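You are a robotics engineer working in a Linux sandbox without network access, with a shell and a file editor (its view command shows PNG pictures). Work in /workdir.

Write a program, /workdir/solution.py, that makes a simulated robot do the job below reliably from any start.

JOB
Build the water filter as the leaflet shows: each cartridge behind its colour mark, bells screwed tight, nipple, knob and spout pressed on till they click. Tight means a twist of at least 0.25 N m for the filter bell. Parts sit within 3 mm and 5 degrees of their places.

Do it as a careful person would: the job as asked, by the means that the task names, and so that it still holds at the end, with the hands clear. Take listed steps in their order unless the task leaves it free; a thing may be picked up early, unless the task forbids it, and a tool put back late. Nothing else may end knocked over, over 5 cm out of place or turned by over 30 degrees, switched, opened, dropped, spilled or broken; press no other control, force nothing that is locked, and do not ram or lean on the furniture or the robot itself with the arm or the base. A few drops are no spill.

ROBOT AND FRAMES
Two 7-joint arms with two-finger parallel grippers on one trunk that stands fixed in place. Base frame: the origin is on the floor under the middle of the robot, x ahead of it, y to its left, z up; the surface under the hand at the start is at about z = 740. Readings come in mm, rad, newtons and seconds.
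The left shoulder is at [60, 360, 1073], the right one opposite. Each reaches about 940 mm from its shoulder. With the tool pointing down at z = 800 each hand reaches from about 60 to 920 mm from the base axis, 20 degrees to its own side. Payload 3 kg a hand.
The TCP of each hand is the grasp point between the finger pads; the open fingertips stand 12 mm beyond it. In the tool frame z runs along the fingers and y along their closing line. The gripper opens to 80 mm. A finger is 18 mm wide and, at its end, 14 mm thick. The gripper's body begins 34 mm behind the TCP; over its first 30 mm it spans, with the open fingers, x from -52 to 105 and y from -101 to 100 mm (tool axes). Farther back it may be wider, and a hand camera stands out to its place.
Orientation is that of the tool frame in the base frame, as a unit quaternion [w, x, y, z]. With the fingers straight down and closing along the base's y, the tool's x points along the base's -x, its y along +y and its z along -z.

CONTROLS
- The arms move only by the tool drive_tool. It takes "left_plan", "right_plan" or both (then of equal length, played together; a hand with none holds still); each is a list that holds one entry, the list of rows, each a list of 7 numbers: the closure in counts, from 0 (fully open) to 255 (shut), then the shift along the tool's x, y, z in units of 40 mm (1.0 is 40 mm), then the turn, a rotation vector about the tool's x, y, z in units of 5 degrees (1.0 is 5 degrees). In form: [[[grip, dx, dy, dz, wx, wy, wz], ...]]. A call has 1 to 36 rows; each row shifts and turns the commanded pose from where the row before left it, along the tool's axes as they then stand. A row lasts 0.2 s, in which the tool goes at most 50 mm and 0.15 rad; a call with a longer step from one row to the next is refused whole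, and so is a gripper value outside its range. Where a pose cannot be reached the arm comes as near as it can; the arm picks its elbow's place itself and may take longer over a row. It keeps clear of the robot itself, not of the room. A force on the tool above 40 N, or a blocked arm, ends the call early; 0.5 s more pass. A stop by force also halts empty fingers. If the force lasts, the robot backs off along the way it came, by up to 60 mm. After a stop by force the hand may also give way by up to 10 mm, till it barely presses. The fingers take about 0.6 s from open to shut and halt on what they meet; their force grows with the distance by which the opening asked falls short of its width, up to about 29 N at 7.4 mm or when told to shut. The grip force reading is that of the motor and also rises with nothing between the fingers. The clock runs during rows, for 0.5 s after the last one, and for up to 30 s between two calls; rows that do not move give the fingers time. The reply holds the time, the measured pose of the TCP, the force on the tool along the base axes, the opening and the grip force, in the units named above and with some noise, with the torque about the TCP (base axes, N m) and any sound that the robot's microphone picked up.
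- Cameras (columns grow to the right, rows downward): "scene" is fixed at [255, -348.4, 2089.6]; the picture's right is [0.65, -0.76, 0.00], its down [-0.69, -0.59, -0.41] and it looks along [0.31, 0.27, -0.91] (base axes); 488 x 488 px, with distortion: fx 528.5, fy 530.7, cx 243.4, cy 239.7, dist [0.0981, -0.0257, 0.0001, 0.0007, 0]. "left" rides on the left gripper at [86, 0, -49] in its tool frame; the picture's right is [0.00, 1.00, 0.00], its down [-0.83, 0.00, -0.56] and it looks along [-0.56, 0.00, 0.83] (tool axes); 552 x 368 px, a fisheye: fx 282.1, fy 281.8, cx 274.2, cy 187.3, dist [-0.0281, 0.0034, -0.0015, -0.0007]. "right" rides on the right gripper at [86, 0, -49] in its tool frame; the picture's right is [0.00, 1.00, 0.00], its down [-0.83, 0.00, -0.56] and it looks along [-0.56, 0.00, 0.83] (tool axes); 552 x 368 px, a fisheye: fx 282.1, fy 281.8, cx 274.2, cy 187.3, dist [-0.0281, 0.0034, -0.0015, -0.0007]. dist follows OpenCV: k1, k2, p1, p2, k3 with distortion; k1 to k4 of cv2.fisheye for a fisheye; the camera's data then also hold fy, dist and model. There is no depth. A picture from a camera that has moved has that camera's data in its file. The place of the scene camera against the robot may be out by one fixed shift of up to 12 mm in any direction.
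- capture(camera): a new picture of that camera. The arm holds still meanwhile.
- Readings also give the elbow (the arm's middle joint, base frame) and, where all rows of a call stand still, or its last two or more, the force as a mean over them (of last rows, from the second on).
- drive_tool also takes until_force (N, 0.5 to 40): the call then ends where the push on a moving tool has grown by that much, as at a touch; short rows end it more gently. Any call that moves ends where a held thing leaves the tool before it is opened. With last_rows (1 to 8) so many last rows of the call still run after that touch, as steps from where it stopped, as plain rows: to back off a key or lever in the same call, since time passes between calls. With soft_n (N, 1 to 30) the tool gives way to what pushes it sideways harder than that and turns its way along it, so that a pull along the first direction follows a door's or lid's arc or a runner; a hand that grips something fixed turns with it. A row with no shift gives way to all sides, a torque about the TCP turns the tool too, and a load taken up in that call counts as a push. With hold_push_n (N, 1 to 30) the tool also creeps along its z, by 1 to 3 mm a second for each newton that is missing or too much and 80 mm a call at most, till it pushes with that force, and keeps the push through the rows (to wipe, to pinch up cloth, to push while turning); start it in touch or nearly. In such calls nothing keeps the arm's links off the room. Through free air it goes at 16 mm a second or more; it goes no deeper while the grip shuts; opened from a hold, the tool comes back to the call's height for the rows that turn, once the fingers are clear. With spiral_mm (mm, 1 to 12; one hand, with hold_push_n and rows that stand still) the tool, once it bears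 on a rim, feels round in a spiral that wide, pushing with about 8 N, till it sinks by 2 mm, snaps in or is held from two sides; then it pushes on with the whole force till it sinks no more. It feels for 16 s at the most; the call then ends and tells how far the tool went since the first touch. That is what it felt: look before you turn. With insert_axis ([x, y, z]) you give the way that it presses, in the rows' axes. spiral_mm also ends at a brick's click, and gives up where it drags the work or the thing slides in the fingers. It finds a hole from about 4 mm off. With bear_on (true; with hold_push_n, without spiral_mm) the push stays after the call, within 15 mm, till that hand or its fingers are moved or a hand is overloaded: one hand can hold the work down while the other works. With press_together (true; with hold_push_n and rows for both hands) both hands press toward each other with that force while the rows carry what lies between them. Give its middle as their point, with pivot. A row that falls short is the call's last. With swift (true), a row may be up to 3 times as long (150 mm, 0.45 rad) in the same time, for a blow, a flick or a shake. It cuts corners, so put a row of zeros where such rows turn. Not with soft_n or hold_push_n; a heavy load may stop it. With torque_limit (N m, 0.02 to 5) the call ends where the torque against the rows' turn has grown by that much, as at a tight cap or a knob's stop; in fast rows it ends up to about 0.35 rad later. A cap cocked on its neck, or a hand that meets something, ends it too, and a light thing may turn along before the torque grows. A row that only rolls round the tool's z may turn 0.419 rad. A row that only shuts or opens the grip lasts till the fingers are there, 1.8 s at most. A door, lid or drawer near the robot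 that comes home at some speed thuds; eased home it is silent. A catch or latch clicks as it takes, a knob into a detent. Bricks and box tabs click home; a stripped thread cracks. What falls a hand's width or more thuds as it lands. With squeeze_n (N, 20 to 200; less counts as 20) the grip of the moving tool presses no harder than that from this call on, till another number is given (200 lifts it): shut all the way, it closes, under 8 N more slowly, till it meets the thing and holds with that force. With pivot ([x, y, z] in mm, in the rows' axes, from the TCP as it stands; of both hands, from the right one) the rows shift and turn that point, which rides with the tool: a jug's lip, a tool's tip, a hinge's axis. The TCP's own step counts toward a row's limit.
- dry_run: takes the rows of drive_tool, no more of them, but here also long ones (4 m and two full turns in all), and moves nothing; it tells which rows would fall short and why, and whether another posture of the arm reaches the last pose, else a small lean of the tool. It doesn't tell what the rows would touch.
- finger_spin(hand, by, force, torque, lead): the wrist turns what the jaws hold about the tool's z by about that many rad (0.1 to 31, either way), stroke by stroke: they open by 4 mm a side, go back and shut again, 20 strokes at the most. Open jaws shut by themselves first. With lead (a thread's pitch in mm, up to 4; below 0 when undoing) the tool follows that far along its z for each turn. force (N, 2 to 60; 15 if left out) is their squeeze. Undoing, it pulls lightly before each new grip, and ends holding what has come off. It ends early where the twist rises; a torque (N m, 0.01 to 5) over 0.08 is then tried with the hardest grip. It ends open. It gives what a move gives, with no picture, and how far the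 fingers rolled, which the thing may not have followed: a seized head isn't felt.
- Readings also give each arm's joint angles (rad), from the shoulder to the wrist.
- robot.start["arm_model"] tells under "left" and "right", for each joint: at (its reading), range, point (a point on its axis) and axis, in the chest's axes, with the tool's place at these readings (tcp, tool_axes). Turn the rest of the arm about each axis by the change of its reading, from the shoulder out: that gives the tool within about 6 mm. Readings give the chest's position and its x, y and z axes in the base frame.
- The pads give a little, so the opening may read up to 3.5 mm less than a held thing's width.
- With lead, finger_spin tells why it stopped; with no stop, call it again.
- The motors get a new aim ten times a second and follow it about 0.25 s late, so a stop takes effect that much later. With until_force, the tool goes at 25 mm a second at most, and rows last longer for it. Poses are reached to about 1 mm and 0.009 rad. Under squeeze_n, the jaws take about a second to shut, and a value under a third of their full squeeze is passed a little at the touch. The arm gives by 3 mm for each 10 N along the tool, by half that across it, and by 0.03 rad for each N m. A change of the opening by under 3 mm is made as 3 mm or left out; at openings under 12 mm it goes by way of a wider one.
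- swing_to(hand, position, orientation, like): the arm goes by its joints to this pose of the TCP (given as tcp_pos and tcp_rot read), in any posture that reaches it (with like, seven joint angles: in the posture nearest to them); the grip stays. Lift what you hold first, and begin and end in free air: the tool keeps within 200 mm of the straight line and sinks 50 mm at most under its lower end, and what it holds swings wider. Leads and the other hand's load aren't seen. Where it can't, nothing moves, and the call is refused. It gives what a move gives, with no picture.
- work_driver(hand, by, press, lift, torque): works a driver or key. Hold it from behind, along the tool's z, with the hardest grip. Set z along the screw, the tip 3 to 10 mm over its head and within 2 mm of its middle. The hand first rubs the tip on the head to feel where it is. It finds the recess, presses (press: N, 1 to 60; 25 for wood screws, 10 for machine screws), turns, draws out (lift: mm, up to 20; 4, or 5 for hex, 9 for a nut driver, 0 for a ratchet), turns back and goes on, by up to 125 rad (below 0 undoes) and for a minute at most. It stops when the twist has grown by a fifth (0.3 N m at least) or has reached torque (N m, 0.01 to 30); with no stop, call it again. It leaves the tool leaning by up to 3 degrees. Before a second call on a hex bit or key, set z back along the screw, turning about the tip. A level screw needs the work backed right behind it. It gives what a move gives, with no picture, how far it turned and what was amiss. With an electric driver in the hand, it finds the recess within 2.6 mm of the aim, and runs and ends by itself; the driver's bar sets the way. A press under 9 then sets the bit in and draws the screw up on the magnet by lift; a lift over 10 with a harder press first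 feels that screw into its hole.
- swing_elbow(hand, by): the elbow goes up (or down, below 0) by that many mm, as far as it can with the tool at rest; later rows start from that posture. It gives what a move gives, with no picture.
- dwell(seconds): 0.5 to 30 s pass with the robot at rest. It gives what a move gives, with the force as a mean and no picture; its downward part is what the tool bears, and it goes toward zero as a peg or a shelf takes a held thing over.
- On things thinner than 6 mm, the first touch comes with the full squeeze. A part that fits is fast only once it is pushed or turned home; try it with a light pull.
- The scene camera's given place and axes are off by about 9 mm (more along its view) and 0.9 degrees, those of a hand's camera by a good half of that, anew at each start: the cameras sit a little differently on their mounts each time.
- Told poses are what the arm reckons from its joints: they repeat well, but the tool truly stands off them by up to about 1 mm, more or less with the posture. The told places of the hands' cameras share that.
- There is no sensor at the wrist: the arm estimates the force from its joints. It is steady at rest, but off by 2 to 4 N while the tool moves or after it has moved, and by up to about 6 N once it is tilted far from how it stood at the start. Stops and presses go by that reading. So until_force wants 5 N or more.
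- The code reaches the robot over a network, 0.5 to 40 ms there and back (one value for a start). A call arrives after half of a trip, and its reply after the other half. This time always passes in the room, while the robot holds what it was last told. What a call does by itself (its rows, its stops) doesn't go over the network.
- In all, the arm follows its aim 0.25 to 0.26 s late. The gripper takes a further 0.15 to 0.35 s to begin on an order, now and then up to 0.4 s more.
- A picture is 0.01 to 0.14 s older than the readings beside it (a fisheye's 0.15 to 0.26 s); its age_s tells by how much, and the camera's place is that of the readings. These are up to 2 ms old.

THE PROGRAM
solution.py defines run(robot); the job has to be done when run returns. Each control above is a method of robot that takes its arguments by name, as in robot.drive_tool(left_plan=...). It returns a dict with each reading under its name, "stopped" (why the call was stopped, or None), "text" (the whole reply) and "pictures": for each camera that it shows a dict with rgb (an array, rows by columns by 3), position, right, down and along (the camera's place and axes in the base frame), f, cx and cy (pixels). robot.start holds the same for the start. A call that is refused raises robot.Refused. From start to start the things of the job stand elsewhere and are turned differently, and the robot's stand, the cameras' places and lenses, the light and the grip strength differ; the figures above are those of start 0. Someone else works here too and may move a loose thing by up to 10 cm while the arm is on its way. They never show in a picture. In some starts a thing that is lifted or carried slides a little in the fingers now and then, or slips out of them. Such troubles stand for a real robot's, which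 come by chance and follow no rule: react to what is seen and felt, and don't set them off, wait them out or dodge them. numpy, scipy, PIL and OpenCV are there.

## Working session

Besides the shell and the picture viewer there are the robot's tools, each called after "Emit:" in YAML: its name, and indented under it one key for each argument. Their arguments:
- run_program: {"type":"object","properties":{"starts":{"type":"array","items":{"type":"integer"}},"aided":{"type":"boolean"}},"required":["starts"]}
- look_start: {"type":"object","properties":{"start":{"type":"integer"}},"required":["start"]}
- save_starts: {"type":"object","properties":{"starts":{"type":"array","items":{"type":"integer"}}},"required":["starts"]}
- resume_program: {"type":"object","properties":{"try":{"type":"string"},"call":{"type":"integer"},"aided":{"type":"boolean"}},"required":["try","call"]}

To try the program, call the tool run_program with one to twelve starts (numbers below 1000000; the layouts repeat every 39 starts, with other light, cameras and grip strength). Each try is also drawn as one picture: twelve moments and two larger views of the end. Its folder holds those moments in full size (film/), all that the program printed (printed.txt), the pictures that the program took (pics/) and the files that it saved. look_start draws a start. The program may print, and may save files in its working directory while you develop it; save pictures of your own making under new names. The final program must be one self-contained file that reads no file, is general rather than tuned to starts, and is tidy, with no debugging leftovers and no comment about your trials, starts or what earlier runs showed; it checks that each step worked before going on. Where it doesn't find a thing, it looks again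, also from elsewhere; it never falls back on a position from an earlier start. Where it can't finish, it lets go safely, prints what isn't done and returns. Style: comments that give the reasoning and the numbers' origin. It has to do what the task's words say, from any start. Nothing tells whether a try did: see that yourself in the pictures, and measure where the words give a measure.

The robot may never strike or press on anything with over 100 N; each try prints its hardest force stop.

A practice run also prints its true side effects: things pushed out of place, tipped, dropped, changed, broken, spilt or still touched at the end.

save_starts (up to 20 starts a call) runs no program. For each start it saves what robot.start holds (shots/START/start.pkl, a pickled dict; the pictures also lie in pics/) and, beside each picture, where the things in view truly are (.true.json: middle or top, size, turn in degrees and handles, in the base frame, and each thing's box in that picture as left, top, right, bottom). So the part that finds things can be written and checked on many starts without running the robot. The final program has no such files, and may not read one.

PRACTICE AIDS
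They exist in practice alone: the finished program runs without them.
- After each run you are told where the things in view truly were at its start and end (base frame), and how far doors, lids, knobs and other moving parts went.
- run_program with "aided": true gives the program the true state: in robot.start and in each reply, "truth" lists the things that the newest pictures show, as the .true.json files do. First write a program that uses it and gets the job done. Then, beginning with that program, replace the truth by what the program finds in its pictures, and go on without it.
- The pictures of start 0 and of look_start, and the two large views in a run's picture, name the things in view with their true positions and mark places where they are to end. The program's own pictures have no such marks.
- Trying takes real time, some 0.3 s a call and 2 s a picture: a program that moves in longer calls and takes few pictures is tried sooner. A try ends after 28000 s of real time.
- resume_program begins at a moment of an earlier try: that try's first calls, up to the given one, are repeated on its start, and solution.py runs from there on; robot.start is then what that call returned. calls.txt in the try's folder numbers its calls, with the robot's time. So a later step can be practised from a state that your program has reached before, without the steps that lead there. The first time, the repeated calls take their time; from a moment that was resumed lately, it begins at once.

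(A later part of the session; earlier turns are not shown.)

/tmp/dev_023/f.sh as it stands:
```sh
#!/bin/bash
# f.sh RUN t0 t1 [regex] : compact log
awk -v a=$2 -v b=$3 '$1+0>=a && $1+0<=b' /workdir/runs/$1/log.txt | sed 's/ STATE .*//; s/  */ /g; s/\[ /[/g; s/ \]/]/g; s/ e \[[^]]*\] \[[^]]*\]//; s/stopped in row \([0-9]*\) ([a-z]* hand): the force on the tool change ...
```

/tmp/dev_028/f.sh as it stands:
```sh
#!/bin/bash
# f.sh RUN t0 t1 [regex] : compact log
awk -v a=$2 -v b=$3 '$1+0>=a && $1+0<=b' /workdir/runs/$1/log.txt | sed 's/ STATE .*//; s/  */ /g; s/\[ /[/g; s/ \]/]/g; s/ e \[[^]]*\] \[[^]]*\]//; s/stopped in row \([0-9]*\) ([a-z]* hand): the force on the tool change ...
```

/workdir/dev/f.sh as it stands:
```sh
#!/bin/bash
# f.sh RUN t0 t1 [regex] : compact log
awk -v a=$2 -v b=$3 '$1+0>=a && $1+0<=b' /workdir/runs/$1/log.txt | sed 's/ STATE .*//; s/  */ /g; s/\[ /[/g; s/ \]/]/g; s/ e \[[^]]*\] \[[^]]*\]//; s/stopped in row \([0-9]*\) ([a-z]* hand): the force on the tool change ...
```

```bash
cd /workdir; ls dev; W=190 dev/f.sh 047_start1096 560 740
```

```text
build.py
cal.pkl
crop.py
explore_head.py
f.sh
fitbase.py
fitbase2.py
fitlib.py
fitspout.py
geo.py
lay.py
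lg.sh
mont.py
old_p6_v1.txt
p0.pkl
p1_head.py
p2_shapes.py
p3_vision.py
p4_kit.py
p5_hand.py
p6_job.py
p9_debug.py
ps.pkl
rect.py
ringstat.py
rs.py
show.py
t_base.py
t_base2.py
t_bs.py
t_bs2.py
t_col.py
t_f2.py
t_f3.py
t_f4.py
t_find.py
t_ghost.py
t_h3.py
t_held.py
t_held2.py
t_hunt.py
t_hunt2.py
t_joint.py
t_lie.py
t_lie2.py
t_marks.py
t_moved.py
t_parts.py
t_pick.py
t_prof.py
t_rail.py
t_ring.py
t_ring2.py
t_ring3.py
t_room.py
t_seat.py
t_sl.py
t_slide.py
t_sv.py
t_two.py
tools.py
x_drop.py
x_knob.py
x_off.py
x_seat.py
x_slid.py
x_top.py
x_txt.py
x_views.py
xh.py
 561.0 #309 r [616.9 -344.8 1059.7] hd-0 tl0 F [-0.36, 0.73, 0.46] o 80.0 g 0.0 
 562.3 #310 r [576.3 -424.8 1059.7] hd-0 tl0 F [-1.32, 0.42, -0.71] o 80.0 g 0.1 
 564.1 #312 r [545.4 -265.2 1060.] hd0 tl0 F [-1.0, 0.05, -0.47] o 80.0 g 0.1 
 575.7 #314 r [545.5 -265.3 1060.] hd0 tl0 F [-0.68, -0.72, -0.52] o 80.0 g 0.0 
 577.4 #315 r [686.6 -345.5 1059.8] hd0 tl0 F [-0.66, -0.23, 0.24] o 80.0 g 0.0 
 579.1 #317 r [576. -424.1 1060.4] hd-0 tl0 F [-0.94, -0.46, -0.05] o 80.0 g 0.1 
 589.7 #319 r [576.1 -424.1 1060.3] hd-0 tl0 F [-0.7, -0.68, -0.23] o 80.0 g 0.1 
 591.0 #320 r [616.5 -344.9 1059.6] hd-0 tl0 F [-0.55, -0.62, 0.23] o 80.0 g 0.0 
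 592.4 #322 r [686.4 -345.1 1060.2] hd0 tl0 F [-0.8, -0.47, 0.16] o 80.0 g 0.2 
 592.4 PRINT setting on bell 3: no bell is in view
 603.6 #324 r [686.3 -345.1 1060.2] hd0 tl0 F [-0.76, -0.51, -0.52] o 80.0 g 0.1 
 605.3 #325 r [576.2 -424.8 1059.5] hd-0 tl0 F [-1.0, -0.58, 0.09] o 80.0 g 0.2 
 607.0 #327 r [545.9 -264.9 1060.2] hd0 tl0 F [-1.91, 0.03, -0.7] o 80.0 g 0.1 
 607.0 fit bell v328 sc 0.65 [705.24 -350.56 776.52] lean [56.69 -7.74] yaw 172.3 vs exp [-0.67 -0.04 -1.5] [0.35 1.06 -0.] | err [5.6 -1.66 0.29] tilt 90 yaw -98.0
 607.0 fit bell v328 sc 0.63 [818.87 -365.83 771.17] lean [-56.79 7.49] yaw 175.9 vs exp [0.99 -0.03 -2.16] [-0.4 1.56 0.] | err [0.41 -0.99 -0.33] tilt 90 yaw -98.0
 607.0 fit bell v328 sc 0.28 [709.76 -369.86 770.37] lean [57.16 3.25] yaw -176.0 vs exp [-1.02 0.71 -1.02] [0.23 1.69 -0.] | err [10.62 -9.45 -4.98] tilt 90 yaw -98.0
 624.2 #329 r [546. -265.1 1060.2] hd0 tl0 F [-1.94, -0.76, -0.45] o 72.2 g 0.1 
 627.1 #330 r [810.2 -365.3 856.1] hd-8 tl0 F [-1.25, 0.25, -0.85] o 72.2 g 0.1 
 627.1 fit bell v331 sc 0.58 [708.22 -348.99 777.33] lean [56.69 -7.74] yaw 172.3 vs exp [-0.81 0.32 -0.2] [-0. -0. 0.] | err [8.59 -0.09 1.1] tilt 90 yaw -98.0
 628.4 #332 r [814.7 -363.9 842.4] hd-8 tl0 F [-1.9, -0.42, -0.2] o 72.2 g 0.1 
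 631.9 #333 r [813.4 -364.1 777.9] hd-8 tl0 F [-1.33, 0.13, 0.65] o 72.2 g 0.0 
 631.9 fit bell v334 sc 0.56 [708.46 -349.2 777.74] lean [56.69 -7.74] yaw 172.3 vs exp [-0.41 0.05 -0.06] [-0. -0. -0.] | err [8.83 -0.3 1.51] tilt 90 yaw -98.0
 633.6 #335 r [813.2 -363.5 777.6] hd-8 tl0 F [-1.26, -0.55, -0.09] o 56.9 g 31.8 
 640.9 #336 r [524.5 -63.4 804.8] hd-91 tl3 F [-0.54, -0.35, -1.94] o 56.9 g 31.6 
 644.0 #337 r [526.4 -62.6 774.7] hd-91 tl3 F [-1.8, -0.4, 1.0] o 56.9 g 31.0 ["TOUCH row 13
 645.2 #338 r [526.4 -62.6 774.7] hd-91 tl3 F [-1.9, -0.39, 1.09] o 71.8 g 0.1 
 646.5 #339 r [526.2 -62.6 799.4] hd-91 tl3 F [-1.07, -1.57, -1.51] o 71.8 g 0.0 
 648.4 #340 r [526.6 -63.1 990.] hd-91 tl3 F [-0.42, -0.68, -0.24] o 71.8 g 0.0 
 653.0 #341 r [480.3 -379.7 1060.4] hd-0 tl0 F [-1.3, -0.7, -1.3] o 71.8 g 0.1 
 653.8 #342 r [480.4 -379.7 1060.3] hd-0 tl0 F [-1.12, -0.77, -1.24] o 71.8 g 0.1 
 657.9 #343 r [525. -66.2 850.4] hd-91 tl45 F [0.04, 1.27, -0.98] o 71.8 g 0.1 
 657.9 fit bell v344 sc 0.47 [532.35 43. 770.48] lean [-1.49 -57.28] yaw -141.5 vs exp [-1.73 -0.32 0.12] [-0. 0. -0.] | err [-1.22 -9.98 1.48] tilt 90 yaw 178.0
 659.1 #345 r [529.5 -65.6 837.5] hd-91 tl45 F [-1.2, 0.34, -0.22] o 71.8 g 0.1 
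 662.6 #346 r [529.2 -65.5 773.4] hd-91 tl45 F [-1.25, 0.54, -0.33] o 71.8 g 0.0 
 662.6 fit bell v347 sc 0.49 [533.06 42.38 771.47] lean [-1.49 -57.28] yaw -141.2 vs exp [-0.99 -0.51 0.03] [0. -0. -0.] | err [-0.5 -10.6 2.47] tilt 90 yaw 178.0
 664.4 #348 r [529.3 -65.6 773.4] hd-92 tl45 F [-1.34, 0.37, -0.02] o 56.9 g 31.8 
 672.1 #349 r [523.8 -75.6 879.2] hd-92 tl45 F [0.25, -0.81, -0.54] o 56.9 g 31.8 
 674.6 #350 r [525.4 -75.4 858.2] hd-92 tl45 F [-0.6, -1.4, 0.4] o 56.9 g 31.7 ["TOUCH row 10
 675.7 #351 r [525.4 -75.4 858.2] hd-92 tl45 F [-0.72, -1.43, 0.45] o 72.2 g 0.0 
 677.0 #352 r [524.9 -75.7 883.] hd-92 tl45 F [-0.77, -1.47, -0.35] o 72.2 g 0.0 
 678.5 #353 r [524.6 -76.1 989.9] hd-92 tl45 F [-1.13, -1.46, -0.11] o 72.2 g 0.1 
 682.7 #354 r [480.3 -380.2 1059.9] hd0 tl0 F [-0.3, -0.2, 0.0] o 72.2 g 0.1 
 683.5 #355 r [480.4 -380.1 1060.] hd-0 tl0 F [-0.48, -0.25, -0.16] o 72.2 g 0.0 
 686.4 #356 r [524.2 -77.9 930.3] hd31 tl0 F [-1.06, 0.26, -0.43] o 72.2 g 0.0 
 686.4 fit bell v357 sc 0.73 [530.92 -79.89 740.03] lean [-0. -0.] yaw 31.2 vs exp [-0.48 -0.93 0.03] [-0. -0. -0.] | err [4.92 1.11 0.03] tilt 180 yaw -174.0
 687.6 #358 r [531.1 -80.4 915.5] hd31 tl0 F [0.33, 0.93, 0.05] o 72.2 g 0.1 
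 691.3 #359 r [531.2 -80.5 849.4] hd31 tl0 F [0.36, -0.46, -0.62] o 72.2 g 0.1 
 691.3 fit bell v360 sc 0.54 [532.39 -77.11 740.11] lean [-0. 0.] yaw 31.2 vs exp [0.36 1.05 0.08] [-0. 0. -0.] | err [6.39 3.89 0.11] tilt 180 yaw -174.0
 693.0 #361 r [531.2 -80.5 849.3] hd31 tl0 F [0.36, -0.36, -0.52] o 57.7 g 32.1 
 695.0 #362 r [531.9 -81.7 873.7] hd31 tl0 F [-2.06, -0.37, -2.82] o 57.7 g 31.7 
 698.0 #363 r [727.3 -127. 1032.9] hd35 tl0 F [-0.68, -0.18, -1.05] o 57.7 g 31.9 
 698.0 fit bell v364 sc 0.56 [727.04 -127.6 927.03] lean [0.23 0.28] yaw 34.6 vs exp [-0.03 -0.54 3.4] [-0.2 0.02 -0.] | err [4.28 1.69 3.03] tilt 179 yaw -171.0
 698.0 fit bell v364 sc 0.70 [720.45 -130.19 928.16] lean [3.82 1.7] yaw 34.6 vs exp [-6.93 1.07 4.48] [0.67 3.79 -0.] | err [1.45 0.59 4.] tilt 179 yaw -171.0
 698.0 fit base v364 sc 0.74 [726.2 -24.02 740.2] lean [0. 0.] yaw -91.6 vs exp [-0.05 -0.2 0.2] [-0. 0. -0.13] | err [-0.8 -1.02 0.2] tilt 0 yaw -91.0
 700.6 #365 r [750.9 -107.8 972.9] hd35 tl1 F [-1.7, -0.8, 2.2] o 57.3 g 31.0 ['stopped in row 6 (right hand): the force on the tool passed its limit at 40 N (the readings are from after the
 700.6 PRINT setting on bell 3: the right hand was stopped in row 6 (right hand): the force on the tool passed its limit at 40 N (the readings are from after the stop); the commanded pose is
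 702.4 #366 r [725.4 -125.3 1029.6] hd35 tl0 F [-0.59, 0.65, -1.11] o 57.3 g 31.4 
 702.4 fit bell v367 sc 0.44 [725.12 -125.82 927.18] lean [0.18 0.22] yaw 34.9 vs exp [-0.45 -0. 3.45] [-0.02 0.18 0.] | err [5.31 3.41 0.18] tilt 178 yaw -172.0
 702.4 fit bell v367 sc 0.64 [719.28 -128.68 928.05] lean [4.45 2.77] yaw 34.9 vs exp [-6.87 0.99 4.32] [0.34 5.14 0.] | err [3.94 3.21 0.8] tilt 178 yaw -172.0
 702.4 fit base v367 sc 0.77 [726.21 -24.77 739.95] lean [0. 0.] yaw -91.7 vs exp [-1.01 -0.01 -0.05] [-0. 0. -0.05] | err [-0.79 -1.77 -0.05] tilt 0 yaw -91.0
 705.2 #368 r [751.6 -110.9 962.2] hd35 tl6 F [-0.8, 0.1, -1.0] o 54.6 g 32.1 ['stopped in row 6 (right hand): the force on the tool passed its limit at 45 N (the readings are from after the
 705.2 PRINT setting on bell 3: the right hand was stopped in row 6 (right hand): the force on the tool passed its limit at 45 N (the readings are from after the stop); the commanded pose is
 707.2 #369 r [707.8 -139.4 1027.7] hd35 tl6 F [-0.72, -0.51, -1.51] o 54.6 g 32.2 
 707.2 fit bell v370 sc 0.39 [710.02 -137.9 923.53] lean [-0.29 0.03] yaw 34.6 vs exp [-0.32 0.22 -2.43] [0.07 0.13 0.] | err [6.71 5.13 -14.47] tilt 180 yaw -176.0
 707.2 fit bell v370 sc 0.39 [710.11 -137.99 922.73] lean [-0.43 0.12] yaw 34.6 vs exp [-0.29 0.1 -3.23] [-0.08 0.07 0.] | err [6.66 5.14 -15.28] tilt 180 yaw -176.0
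 707.2 fit base v370 sc 0.72 [726.53 -24.4 740.14] lean [0. 0.] yaw -91.7 vs exp [-0.37 0.3 0.14] [-0. 0. -0.02] | err [-0.47 -1.4 0.14] tilt 0 yaw -91.0
 710.2 #371 r [750. -109.5 956.2] hd35 tl6 F [-1.3, 0.8, 2.9] o 54.2 g 31.4 ['stopped in row 7 (right hand): the force on the tool passed its limit at 40 N (the readings are from after the s
 710.2 PRINT setting on bell 3: the right hand was stopped in row 7 (right hand): the force on the tool passed its limit at 40 N (the readings are from after the stop); the commanded pose is
 712.2 #372 r [704.7 -135.8 1027.9] hd30 tl5 F [-0.28, 0.59, -1.26] o 54.2 g 31.6 
 712.2 fit bell v373 sc 0.29 [706.1 -134.58 922.55] lean [0.25 0.02] yaw 29.7 vs exp [-0.06 -0.26 -1.16] [-0.05 0.02 -0.] | err [9.37 5.44 -19.45] tilt 178 yaw 178.0
 712.2 fit bell v373 sc 0.32 [717.81 -127.04 919.34] lean [-5.97 -4.07] yaw 29.6 vs exp [13.86 0.49 -4.32] [0.42 -7.43 0.01] | err [14.56 8.7 -23.14] tilt 178 yaw 178.0
 712.2 fit base v373 sc 0.71 [726.21 -24.63 740.04] lean [0. 0.] yaw -91.8 vs exp [0.19 1.45 0.04] [-0. 0. -0.11] | err [-0.79 -1.63 0.04] tilt 0 yaw -91.0
 714.9 #374 r [747.1 -112.6 956.1] hd30 tl5 F [-0.8, 1.6, 1.7] o 54.2 g 31.3 ['stopped in row 7 (right hand): the force on the tool passed its limit at 40 N (the readings are from after the 
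 714.9 PRINT setting on bell 3: the right hand was stopped in row 7 (right hand): the force on the tool passed its limit at 40 N (the readings are from after the stop); the commanded pose is
 717.0 #375 r [703.5 -136. 1030.1] hd30 tl5 F [-0.44, -0.11, -1.25] o 54.2 g 31.4 
 717.0 fit bell v376 sc 0.30 [705.04 -134.48 927.8] lean [0.18 -0.11] yaw 29.7 vs exp [0.01 0.05 3.04] [-0.01 0.01 -0.] | err [8.23 5.4 -16.2] tilt 179 yaw 178.0
 717.0 fit bell v376 sc 0.35 [710. -135.91 920.94] lean [-2.38 0.4] yaw 29.7 vs exp [3.61 -3.67 -3.8] [-1.72 -1.96 0.] | err [10.5 4.5 -23.11] tilt 179 yaw 178.0
 717.0 fit base v376 sc 0.68 [727.08 -24.2 740.08] lean [0. 0.] yaw -91.7 vs exp [-0.46 0.85 0.08] [0. 0. 0.09] | err [0.08 -1.2 0.08] tilt 0 yaw -91.0
 719.9 #377 r [750.1 -112. 956.] hd30 tl6 F [-1.4, 0.3, 4.4] o 54.2 g 31.4 ['stopped in row 7 (right hand): the force on the tool passed its limit at 45 N (the readings are from after the st
 719.9 PRINT setting on bell 3: the right hand was stopped in row 7 (right hand): the force on the tool passed its limit at 45 N (the readings are from after the stop); the commanded pose is
 719.9 PRINT Not done: setting on bell 3, screwing bell 3 tight, nipple, knob, spout
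 719.9 STEP clearing the left hand call 377
 719.9 STEP clearing the right hand call 377
 723.4 #378 r [528.3 -81.4 872.4] hd31 tl5 F [-1.46, 0.22, -1.16] o 54.2 g 31.7 
 726.7 #379 r [529.2 -81. 838.6] hd31 tl5 F [-0.2, -0.28, -0.71] o 54.2 g 31.6 
 727.9 #380 r [529.1 -81.1 838.7] hd31 tl6 F [-0.77, -0.37, 0.7] o 72.5 g 0.2 
 729.2 #381 r [528.8 -80.9 863.8] hd31 tl6 F [-0.69, 0.28, -0.03] o 72.5 g 0.1 
 732.3 #382 r [479.4 -379.6 1061.6] hd-0 tl0 F [-0.28, -0.67, -1.05] o 72.5 g 0.1 
```

```bash
cd /workdir; cat dev/p6_job.py
```

```text
# ---------------------------------------------------------------- the job

ATTEMPTS = 6    # for each step

# The least scores that count as seeing a thing. An outline in plain view scores 0.5 to 0.9, stray
# edges up to about 0.4. A thing that is known to be near may be half hidden or in the hand's shadow.
PLAIN, FAR, HALF_HIDDEN, FAINT = 0.45, 0.4, 0.3, 0.2


class Job:
    def __init__(self, robot):
        self.robot = robot
        self.left, self.right = Hand(robot, "left"), Hand(robot, "right")
        self.kit = {self.left: [RING, *CARTRIDGES.values(), NIPPLE], self.right: [BELL, KNOB, SPOUT]}
        self.base = None        # the base's pose, as last seen
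        self.base_lost = False
        self.mounted = {}       # for each (part, place) on the base, the height of the part's foot
        self.trays = {}         # about where each hand's tray has its middle
        self.stock = {}         # (part, pose) of what was last seen in each hand's tray
        self.marks = []         # the colour in front of each neck
        self.grasp = None       # the tool's pose in the frame of the held part
        self.source = None      # where the held part was taken from
        self.failures = 0       # in the present step
        self.delivered = False  # the present step's part has come as far as its place
        self.snapped = False    # and has clicked home

    def steps(self):
        """The leaflet's steps as (name, action). Each hand serves its farthest neck first, so
        that it never reaches over what it has already put on."""
        left, right = self.left, self.right
        yield "finding the base with the right hand", lambda: self.calibrate(right)
        yield "finding the base with the left hand", lambda: self.calibrate(left)
        for i in (2, 1, 0):
            yield f"seal ring {i + 1}", lambda i=i: self.drop_ring(left, NECKS[i])
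        for i in (2, 1, 0):
            yield f"cartridge {i + 1}", lambda i=i: self.set_on(left, CARTRIDGES[self.marks[i]], NECKS[i], DECK)
        for i in (0, 1, 2):
            yield f"setting on bell {i + 1}", lambda i=i: self.set_on(right, BELL, NECKS[i], THREAD)
            yield f"screwing bell {i + 1} tight", lambda i=i: self.screw(NECKS[i])
        yield "nipple", lambda: self.press_on(left, NIPPLE, INLET)
        yield "knob", lambda: self.press_on(right, KNOB, VALVE)
        yield "spout", lambda: self.press_on(right, SPOUT, OUTLET)

    # ------------------------------------------------------------ seeing the base

    def assembly(self, without=None):
        """The base's shape with what has been built onto it. Rings and cartridges have 1 to 2 mm
        of play, so their edges tell nothing about the base: they only hide, till a bell covers them."""
        drums = list(BASE.drums)
        for (part, at), foot in self.mounted.items():
            has_play = part is RING or part in CARTRIDGES.values()
            if (part, at) != without and not (has_play and (BELL, at) in self.mounted):
                drums += [Drum(d.r, d.low + foot, d.high + foot, d.edges, *at)
                          for d in (part.shape.solid(2) if has_play else part.shape).drums]
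        return replace(BASE, drums=drums)

    def spot(self, at):
        return apply(self.base, (*at, DECK))

    def place_of(self, at, foot):
        """A part's pose on the base. The spout's arc, along its own x, points to the front."""
        return self.base @ upright(*at, foot, -90)

    def other(self, hand):
        return self.right if hand is self.left else self.left

    def take_turn(self, hand):
        self.other(hand).park()
        if self.base_lost:
            self.find_base(hand)

    def find_base(self, hand):
        """Searches the table in front of the robot, from one viewpoint after another."""
        for x, y in np.roll([(560, 150), (480, 0), (620, 40)], -self.failures, axis=0):
            hand.travel(frame((x, y * hand.outward, 1060), aiming(0, 0)), 1040)
            hits = hand.look().search(self.assembly(), upright(700, 0, TABLE, -90), 250, range(-30, 31, 2))
            if hits and hits[0].score > HALF_HIDDEN:
                self.base, self.base_lost = hits[0].pose, False
                return
        raise Trouble("the base is not in view")

    def track_base(self, views):
        """Refits the base. It stands loose, and each arm sees it a millimetre or two apart."""
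        shape = replace(self.assembly(), spots=[])
        seen = fit(views, shape, views[-1].search(shape, self.base, 8, range(-3, 4))[0].pose, (3, 3, 0.3, 0, 0, 1))
        self.base_lost = seen.score < HALF_HIDDEN
        if self.base_lost:
            raise Trouble("the base is not where it was")
        self.base = at_height(seen.pose, TABLE)

    def calibrate(self, hand):
        """The camera sits some millimetres off its told place. Pictures of the base from several
        heights, headings and leans give both that offset and the base's pose."""
        self.base_lost = True
        self.take_turn(hand)
        centre = self.base[:3, 3]
        heading = hand.heading_to(centre)
        views, matches = [], []
        for back, z, yaw, tilt in ((110, 1020, heading / 2, 0), (70, 930, heading + 65, 0), (70, 930, heading - 65, 0),
                                   (80, 890, 0, 0), (60, 860, heading / 2, 22)):
            hand.move(at_height(frame(centre + turn([0, 0, heading]) @ (-back, 0, 0), aiming(yaw, tilt)), z))
            views.append(hand.look())
            for hit in views[-1].search(BASE, self.base, 22, (-2, 0, 2), (-10, -5, 0, 5, 10))[:1]:
                seen = fit(views[-1:], BASE, hit.pose, (5, 5, 5, 1, 1, 2))
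                if seen.score > PLAIN:
                    matches.append(views[-1].match(BASE, seen.pose, 1.5))
        base, mount = self.base, hand.mount
        for span in (30, 3, 2, 1.5):
            matches = matches if span > 2 else [view.match(BASE, base, span) for view in views]
            base, mount = solve(matches, base, self.base, (30, 30, 0, 0, 0, 10), (0, 0, 0), span, mount)
        if min(view.score(BASE, base) for view in views) < PLAIN:
            raise Trouble("the pictures of the base disagree")
        self.base, hand.mount = base, mount
        self.trays[hand] = apply(base, (-320 * hand.outward, 10, 0))    # only the middle of where to search
        self.read_marks(views[-1])
        if hand is self.right:
            self.survey(hand, 0)    # the left hand will work beside this tray before anything is taken from it

    def read_marks(self, view):
        """Of the three marks the orange one has the least blue; of the others, black is the darker."""
        tones = view.tones[view.pixels(apply(self.base, MARKS))]
        orange = np.argmin((tones[:, 2] + 0.05) / (tones[:, 0] + 0.05))
        black = min((i for i in range(3) if i != orange), key=lambda i: tones[i].sum())
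        self.marks = ["orange" if i == orange else "black" if i == black else "white" for i in range(3)]

    # ------------------------------------------------------------ seeing the parts

    def loose(self, views, hand, part):
        """Where parts of this kind stand about the hand's tray, the surest first. The search
        reaches half a tray's width (130 mm) and the 100 mm by which a part may have been moved."""
        guess = part.resting(*self.trays[hand][:2], yaw_of(self.base))
        poses = []
        for hit in views[-1].search(part.shape, guess, 230, part.turns, also=views[:-1]):
            x, y, _ = apply(inverse(self.base), hit.pose[:3, 3])
            on_base = abs(x) < 145 and abs(y) < 75      # its outline and 10 mm
            if hit.score > FAR and not on_base:
                poses.append(hit.pose)
        return poses[:part.count - sum(p is part for p, _ in self.mounted)]

    def survey(self, hand, viewpoint):
        """Notes what stands about the hand's tray. Stray edges, such as the leaflet's, may pass for
        a part in one picture, but hardly at the same place in two. Returns both pictures."""
        hand.grip(80)
        views = []
        for back, aside in np.roll([(110, 0), (180, 80), (150, -80), (40, 0)], -viewpoint, axis=0)[[1, 0]]:
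            hand.travel(at_height(frame(self.trays[hand] + (-back, aside, 0), aiming(0, 0)), 1060), CLEAR + 15)
            views.append(hand.look())
        self.stock[hand] = [(part, pose) for part in self.kit[hand] for pose in self.loose(views, hand, part)]
        return views

    def find(self, hand, part):
        """Looks for the part from one viewpoint after another; once something has gone amiss, also
        for one that has toppled, which it stands up. Returns a picture and the part's pose."""
        for viewpoint in range(self.failures, self.failures + 4):
            views = self.survey(hand, viewpoint)
            for i, (kind, pose) in enumerate(self.stock[hand]):
                if kind is part:
                    del self.stock[hand][i]
                    return views[-1], pose
            pose = self.lying(views, hand, part) if part.topples and self.failures else None
            if pose is not None:
                return views[-1], self.stand_up(hand, part, pose)
        raise Trouble(f"no {part.name} is in view")

    def lying(self, views, hand, part):
        """The pose of a part that lies about the hand's tray, maybe with one end on its rim, or None.
        The tray's rims and rails pass for a lying part's sides, so its ends have to show as well."""
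        whole, ends, middle = part.shape.side_on(), part.shape.side_on(sides=False), (0, 0, part.height / 2)
        guess = part.toppled(part.resting(*self.trays[hand][:2], 0))
        seen = [Sighting(None, FAR)]
        for hit in views[-1].search(ends, guess, 260, range(0, 360, 8), also=views[:-1])[:3]:
            start = hunt(views, whole, hit.pose, hit.pose @ frame(middle), (-10, -5, -5, -6, -10, 0), (4, 5, 5, 6, 10, 0))
            pose = fit(views, whole, start, (3, 3, 3, 3, 3, 0), middle).pose
            seen.append(Sighting(pose, min(view.score(shape, pose) for view in views for shape in (whole, ends))))
        return max(seen, key=lambda sighting: sighting.score).pose

    def sight(self, hand, part, pose, reach):
        """Looks at a loose part from close by, and returns its pose. A black ring hardly shows in
        the hand's shadow, and a part that lies or is on the base may be askew or half hidden."""
        least = FAINT if part is RING or pose[2, 3] > TABLE + 15 else PLAIN
        view = hand.look()
        shape = replace(part.shape, spots=[])   # colours are unsure in the hand's shadow
        hit = view.search(shape, pose, reach, (0,) if part.is_round else (-4, -2, 0, 2, 4))[0]
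        seen = fit([view], shape, hit.pose, (5, 5, 0.2, 0, 0, 0) if part.is_round else (5, 5, 0.2, 2, 2, 5))
        if seen.score < least:
            raise Trouble(f"the {part.name} is not where it was seen")
        return seen.pose

    def sight_held(self, hand, part, view):
        """Measures how the part sits in the fingers. One picture tells distances poorly, so it is
        taken to sit much as it was gripped, unless it fits clearly better after a slide between
        the pads or a swing about their closing line. A ring always shifts as it is pinched."""
        shape = replace(part.shape, spots=[])
        expected = hand.pose @ inverse(self.grasp)
        pads, pivot = apply(hand.pose, (0, 0, 2.9)), (0, 0, part.hold + 10)
        hinge = upright(*pads, np.degrees(np.arctan2(-hand.pose[0, 1], hand.pose[1, 1])))
        start = view.scan(shape, [expected], view.grid(pads, (0, 0), (0, 0), (-3, 3)))[0].pose
        seen = moved = fit([view], shape, start, (0.2, 0.5, 2, 0.3, 0.2, 0 if part.is_round else 2), pivot, expected)
        if part.is_round:
            start = hunt([view], shape, expected, hinge, (-3, -1, part.hold - part.height, -2, -14, 0), (3, 1, 4, 2, 14, 0))
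            moved = fit([view], shape, start, (1, 0.5, 6, 1.5, 4, 0), pivot, expected)
        elif seen.score < 0.55:
            # Once the pads are on its bend the spout swings and turns as well, and the mirror
            # images in its chrome pass for edges: that takes a second picture, from the side.
            views = [self.look_from_beside(hand), view]
            start = hunt(views, shape, expected, hinge, (-14, -2, -30, -3, -35, -16), (14, 2, 5, 3, 35, 16))
            moved = fit(views, shape, start, (1, 1, 1, 2, 2, 2), pivot)
        if moved.score > seen.score + (0 if part is RING else 0.15):
            seen = moved
        if seen.score < FAINT:
            raise Trouble(f"the {part.name} is not seen in the fingers")
        self.grasp = inverse(seen.pose) @ hand.pose
        view.in_front = [(shape, seen.pose)]

    def look_from_beside(self, hand):
        """The other hand's picture of what this one holds, from 240 mm away."""
        other = self.other(hand)
        heading = -65 * other.outward
        other.grip(80)
        other.travel(frame(hand.pose[:3, 3] + turn([0, 0, heading]) @ (-240, 0, 40), aiming(heading, 40)), CLEAR + 15)
        view = other.look()
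        other.park()
        return view

    def look_over(self, hand, at, height, swing=0, in_front=()):
        """Goes to look at a place on the base from above, and refits the base in that picture."""
        spot = self.spot(at)
        axes = aiming(hand.heading_to(spot) + swing, hand.tilt_to_reach(spot, (height,)))
        if hand.aim[2, 3] < CLEAR:
            hand.move(raised(hand.aim, 25), step=15)    # gently, off what was just let go
        hand.travel(standing_off(at_height(frame(spot, axes), height), spot), height)
        view = hand.look()
        view.in_front = in_front
        self.track_base([view])
        return view

    def inspect(self, hand, part, at, foot, rise=14):
        """Looks at a part that has been let go, with its foot expected at that height or up to
        `rise` above it. Returns its pose in the frame of that place, or None if it is not there."""
        shape = replace(part.shape, spots=[])
        height = max(CLEAR + 15, TABLE + foot + part.hold + 80)
        view = self.look_over(hand, at, height, (0, 25, -25)[self.failures % 3], [(shape, self.place_of(at, foot))])
        view.in_front = [(self.assembly(without=(part, at)), self.base)]
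        place, spin = self.place_of(at, foot), 0 if part.is_round else 12
        start = hunt([view], shape, place, place, (-1, -1, part.seat - foot - 1, -1, -1, -spin), (1, 1, rise, 1, 1, spin))
        seen = fit([view], shape, start, (0.5, 0.5, rise / 2, 2, 2, spin), expected=place)
        return inverse(place) @ seen.pose if seen.score > HALF_HIDDEN else None

    # ------------------------------------------------------------ fetching

    def posts_round(self, point):
        """What stands on the base and in the trays, apart from what stands at this point."""
        posts = np.vstack([self.assembly().posts(self.base),
                           *(part.shape.posts(pose) for stock in self.stock.values() for part, pose in stock)])
< truncated lines 257-281 >
...     pose = upright(*pose[:3, 3], yaw_of(rails) + 90)
            grasp = grasp_at(part.hold, tilt, aside=np.copysign(26.7, self.trays[hand][1] - pose[1, 3]))
        elif part is SPOUT:
            # The arc passes under the camera, 20 degrees to one side so that the foot stays in view.
            grasp = grasp_at(part.hold, tilt, heading=200)
        else:
            # A tray's rim may be in the fingers' way, so repeated attempts come from other sides.
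            grasp = grasp_at(part.hold, tilt)
            pose = self.best_heading(hand, part, pose, grasp, (0, 0, 80, -80, 40, -40)[self.failures])
            if headroom(pose @ grasp, part.opening, self.posts_round(pose[:3, 3])) < 0:
                raise Trouble(f"there is no room for the hand at the {part.name}")
        self.take(hand, part, pose, grasp)
        # A part that leans where it stands would bind there, so it is set upright before it is lifted.
        held = hand.pose @ inverse(self.grasp)
        straight = upright(*held[:3, 3], yaw_of(held)) @ self.grasp
        hand.move(straight, raised(straight, 25), step=10)

    def take(self, hand, part, pose, grasp):
        """Comes down on a part that was seen in this pose, and grips it."""
        hand.grip(part.opening)
        hand.travel(raised(pose @ grasp, 80), CLEAR + 15)
        # Someone may move it meanwhile, so it is looked at on the way down. A black ring is then
        # in the hand's shadow: that tells whether it is there, but the picture from afar tells where.
        if part is RING:
            self.sight(hand, part, pose, 2)
        else:
            pose = self.sight(hand, part, pose, 14)
        hand.move(raised(pose @ grasp, 65))
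        hand.lower(pose @ grasp)
        if hand.pose[2, 3] > (pose @ grasp)[2, 3] + 2:
            raise Trouble(f"the hand met something on its way to the {part.name}")
        if part is not RING:
            self.sight(hand, part, pose, 2)
        hand.grip(0, squeeze=20 if part is RING else 200)
        if not hand.holds(part):
            hand.grip(part.opening)
            raise Trouble(f"the fingers missed the {part.name}")
        # The pads centre the part along their closing line; along the other axes it stays put.
        off = apply(inverse(hand.pose), (pose @ grasp)[:3, 3]) * (1, 0, 1)
        self.grasp, self.source = grasp @ frame(-off), pose

    def put_down(self, hand, part, pose):
        """Carries the held part to this pose, and lets go once it rests there."""
        goal = pose @ self.grasp
        hand.travel(raised(goal, 30), CLEAR + part.hold + 15)
        hand.lower(raised(goal, -3), force=6, step=3)
        hand.grip(part.opening)
        hand.move(raised(hand.aim, 25), step=15)

    def stand_up(self, hand, part, pose):
        """Stands a lying part on the free table in front of the base, and returns its pose there.
        The wrist cannot right it from just any grip. So it is first laid crosswise, then taken with
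        the hand leaning 45 degrees one way, and set down with the hand leaning 45 the other way."""
        if part is not BELL:    # a cartridge's ends look alike; its top fell away from where it was taken
            flipped = pose @ frame((0, 0, part.height), turn([180, 0, 0]))
            pose = min(pose, flipped, key=lambda either: gap(either[:3, 3], self.source[:3, 3]))
        part = replace(part, shape=part.shape.side_on())
        ends = sorted((8, part.hold + 9), key=lambda height: gap(apply(pose, (0, 0, height)), hand.shoulder))
        grasps = [hand.grasp_across(pose, height, roll) for roll in (0, 180) for height in ends]
        roomy = [grasp for grasp in grasps if headroom(pose @ grasp, part.opening, self.posts_round(pose[:3, 3])) > 0]
        if not roomy:
            raise Trouble(f"there is no room for the hand at the lying {part.name}")
        across = roomy[self.failures // 2 % len(roomy)]     # repeated attempts try the other grasps
        standing = self.base @ upright(-60 * hand.outward, -200, 0, 0 if pose[:3, 2] @ self.base[:3, 0] > 0 else 180)
        laid = part.toppled(standing @ frame((-part.height, 0, 0)))
        for start, grasp, goal in ((pose, across, laid), (laid, grasp_at(part.hold - 4, 45), standing)):
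            try:
                self.take(hand, part, start, grasp)
                self.put_down(hand, part, goal)
            finally:
                if hand.holds(part):    # it could not be put on with this grasp
                    self.put_down(hand, part, self.source)
                hand.unwind()
        return standing

    def bring(self, hand, part, at):
        """Fetches the part unless it is in hand, and lines it up 6 mm over its place. Part and
        place show in one picture, so what is left of the camera's error cancels."""
        if not hand.holds(part):
            self.delivered = False
            self.pick(hand, part, at, *self.find(hand, part))
        place = self.place_of(at, part.seat)
        if part is not SPOUT:
            place = self.best_heading(hand, part, place, self.grasp)
        place = inverse(self.base) @ at_height(place, TABLE)
        views = []

        def over(foot):
            return self.base @ raised(place, foot) @ self.grasp

        def measure():
            if not hand.holds(part):
                raise Trouble(f"the {part.name} slipped out")
            views.append(hand.look())
            self.sight_held(hand, part, views[-1])
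            self.track_base(views)

        high = over(CLEAR - TABLE)
        hand.travel(standing_off(high, self.spot(at)), high[2, 3])
        measure()
        self.delivered = True
        hand.move(over(CLEAR - TABLE), over(part.entry + 12))
        measure()
        hand.move(over(part.entry + 6))

    def foot(self, hand):
        """Height of the held part's foot above the table."""
        return (hand.pose @ inverse(self.grasp))[2, 3] - TABLE

    def left_there(self, hand, part, at, foot):
        """After a failed attempt: how the part stands at its place, if it was lost or let go there."""
        self.take_turn(hand)
        if self.delivered and not hand.holds(part):
            hand.grip(part.opening)
            return self.inspect(hand, part, at, foot)
        return None

    # ------------------------------------------------------------ building

    def drop_ring(self, hand, at):
        """The finger inside the ring cannot pass the neck's rim, so the ring is let go level,
        with the fingertips just over the rim, and drops round the neck."""
        if self.left_there(hand, RING, at, DECK) is None:
            self.bring(hand, RING, at)
            hand.lower(raised(hand.aim, RING.entry + 4 - self.foot(hand)), force=6, step=2)
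            hand.grip(12.5)     # any wider and the inner finger would push on the spigot
        self.seat_ring(self.nearer(at), at)
        self.mounted[RING, at] = DECK

    def seat_ring(self, hand, at):
        """A dropped ring may wedge askew. The fingertips, astride the neck, push it down; it gives
        only if one of them is near its high side, so the hand turns by 60 degrees between pushes.
        They come within 2 mm of their goal on a ring that lies flat, and stay 9 above it otherwise."""
        self.take_turn(hand)
        heading = hand.heading_to(self.spot(at))
        tilt = hand.tilt_to_reach(self.spot(at), (TABLE + DECK + 15, CLEAR + 15))
        self.look_over(hand, at, CLEAR + 15)
        for roll in (90, 30, -30):
            goal = frame(self.spot(at) + (0, 0, 14), aiming(heading, tilt, roll))
            if headroom(goal, 51, self.posts_round(self.spot(at))) > 3:
                hand.move(at_height(goal, max(hand.aim[2, 3], goal[2, 3] + 100)))
                hand.move(raised(goal, 26))
                if self.failures:
                    self.centre_ring(hand, goal)
                hand.grip(51)
                hand.lower(goal, force=10, step=2)
                flat = hand.pose[2, 3] < goal[2, 3] + 5.5
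                hand.move(raised(hand.aim, 100))
                # Whether it is flat has been felt; a picture from above tells that only roughly.
                if flat and sits(self.inspect(hand, RING, at, DECK), rise=4, lean=8):
                    return
        raise Trouble("the ring does not lie flat round the neck")

    def centre_ring(self, hand, goal):
        """No push helps a ring that hangs on the neck's rim by one side. The jaws close on it to
        a little under its 57 mm, which brings that side out over the rim."""
        hand.grip(70)
        hand.lower(goal, step=2)
        hand.grip(55, squeeze=20)
        hand.grip(62)
        hand.move(raised(goal, 26), step=15)

    def set_on(self, hand, part, at, foot):
        """Lowers a cartridge or a bell till it stands, with its foot at that height."""
        off = self.left_there(hand, part, at, foot)
        if not sits(off):
            if off is not None:
                self.pick(hand, part, at, None, self.place_of(at, foot) @ off)
            self.bring(hand, part, at)
            hand.lower(raised(hand.aim, foot - 5 - self.foot(hand)), force=6, step=3)
            if self.foot(hand) > foot + 4:
                # It bears on a rim, or has slid unseen and is down already. Feeling round suits both.
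                hand.feel_for_hole()
            hand.grip(part.opening)
            if not sits(self.inspect(hand, part, at, foot)):
                raise Trouble(f"the {part.name} does not stand in its place")
        self.mounted[part, at] = foot

    def screw(self, at):
        """Screws a bell down. The thread has a pitch of 3.5 mm and takes about two turns. 0.4 N m
        leaves a good margin over the 0.25 asked for, and does not yet swing the loose base round."""
        hand = self.nearer(at)
        self.take_turn(hand)
        self.look_over(hand, at, CLEAR + 40)
        hand.grip(BELL.opening)
        goal = at_height(frame(self.spot(at), aiming(hand.heading_to(self.spot(at)), 0)), TABLE + THREAD + BELL.hold + 13)
        hand.move(raised(goal, 35))
        if hand.lower(goal):
            raise Trouble("the hand met something on its way to the bell")
        roll = hand.roll
        for _ in range(2):      # a call gives up after a minute, which is just about enough
            reply = hand.note(self.robot.finger_spin(hand=hand.side, by=22, force=20, torque=0.4, lead=3.5))
            if reply["stopped"]:
                break
        hand.aim = hand.pose
        hand.grip(BELL.opening)
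        # The wrist is wound back the way it came, since the short way may run into its stop.
        above, unwind = raised(hand.aim, 50), np.array([0, 0, 0, 0, 0, roll - hand.roll])
        hand.move(*(nudge(above, share * unwind, above[:3, 3]) for share in (0, 0.5, 1)))
        if "rose to the torque" not in reply["text"]:
            raise Trouble("the bell is not tight yet")
        self.mounted[BELL, at] = BELL.seat
        if not sits(self.inspect(hand, BELL, at, BELL.seat)):
            raise Trouble("the bell jammed before it was down")

    def press_on(self, hand, part, at):
        """Pushes a part home till it clicks."""
        if not self.snapped:
            off = self.left_there(hand, part, at, part.seat)
            if off is not None:
                self.pick(hand, part, at, None, self.place_of(at, part.seat) @ off)
            self.bring(hand, part, at)
            hand.clicked, idle = False, hand.push
            hand.press(idle + 7)    # enough to slide it in past the rim; the click takes 12 to 24 N
            halfway = (part.entry + part.seat) / 2
            if not hand.clicked and self.foot(hand) > halfway:
                hand.feel_for_hole()
            if not hand.clicked and self.foot(hand) > halfway:
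                raise Trouble(f"the {part.name} stopped on the rim")
            if not hand.clicked and part is SPOUT:
                self.point_spout(hand)
            hand.press(idle + 32)
            hand.ease()
            if not hand.clicked:
                raise Trouble(f"the {part.name} did not click")
            self.snapped = True
            hand.grip(part.opening)
        self.take_turn(hand)
        if not sits(self.inspect(hand, part, at, part.seat, rise=1)):
            raise Trouble(f"the {part.name} is not seen in its place")
        self.mounted[part, at] = part.seat

    def point_spout(self, hand):
        """The spout may turn in the fingers on its way in, and no longer swivels once it has
        clicked. So its heading is put right while it stands loose in its socket."""
        shape, place = replace(SPOUT.shape, spots=[]), self.place_of(OUTLET, SPOUT.seat)
        hand.ease()
        for _ in range(4):
            view = hand.look()
            start = hunt([view], shape, place, place, (-1, -1, -2, -1, -1, -30), (1, 1, 4, 1, 1, 30))
            seen = fit([view], shape, start, (1, 1, 2, 1, 1, 5))
            error = yaw_of(inverse(place) @ seen.pose)
            if seen.score < HALF_HIDDEN:
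                break
            if abs(error) < 2:
                return
            hand.move(nudge(hand.aim, np.array([0, 0, 0, 0, 0, -error]), place[:3, 3]))
        raise Trouble("the spout is not seen pointing to the front")

    # ------------------------------------------------------------ running

    def back_off(self):
        """Lifts the hands off whatever they may bear on."""
        for hand in self.kit:
            hand.aim = hand.pose
            if hand.aim[2, 3] < CLEAR + 15:
                hand.drive(hand.rows_to(raised(hand.aim, 30), 10) + hand.still(2))

    def clear(self, hand):
        """Sets a held part down where it was taken from, and takes the hand out of the way."""
        for part in self.kit[hand]:
            if hand.holds(part):
                self.put_down(hand, part, self.source)
        hand.park()

    def attempt(self, name, action):
        """Tries a step till it has worked. Each attempt starts from what is seen and felt then."""
        self.delivered = self.snapped = False
        for self.failures in range(ATTEMPTS):
            try:
                action()
                return True
            except (Trouble, self.robot.Refused) as trouble:
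                print(f"{name}: {trouble}")
                self.back_off()
        return False


def sits(off, rise=3, lean=5):
    """Is a part within the 3 mm and 5 degrees asked for, going by its pose in its place's frame?"""
    if off is None:
        return False
    return gap(off[:3, 3], (0, 0)) < 3 and off[2, 3] < rise and lean_of(off) < lean and abs(yaw_of(off)) < 5


def run(robot):
    job = Job(robot)
    steps = list(job.steps())
    for i, (name, action) in enumerate(steps):
        if not job.attempt(name, action):
            print("Not done:", ", ".join(step[0] for step in steps[i:]))
            break
    else:
        print("The filter is built.")
    for hand in job.kit:
        job.attempt(f"clearing the {hand.side} hand", lambda: job.clear(hand))
```

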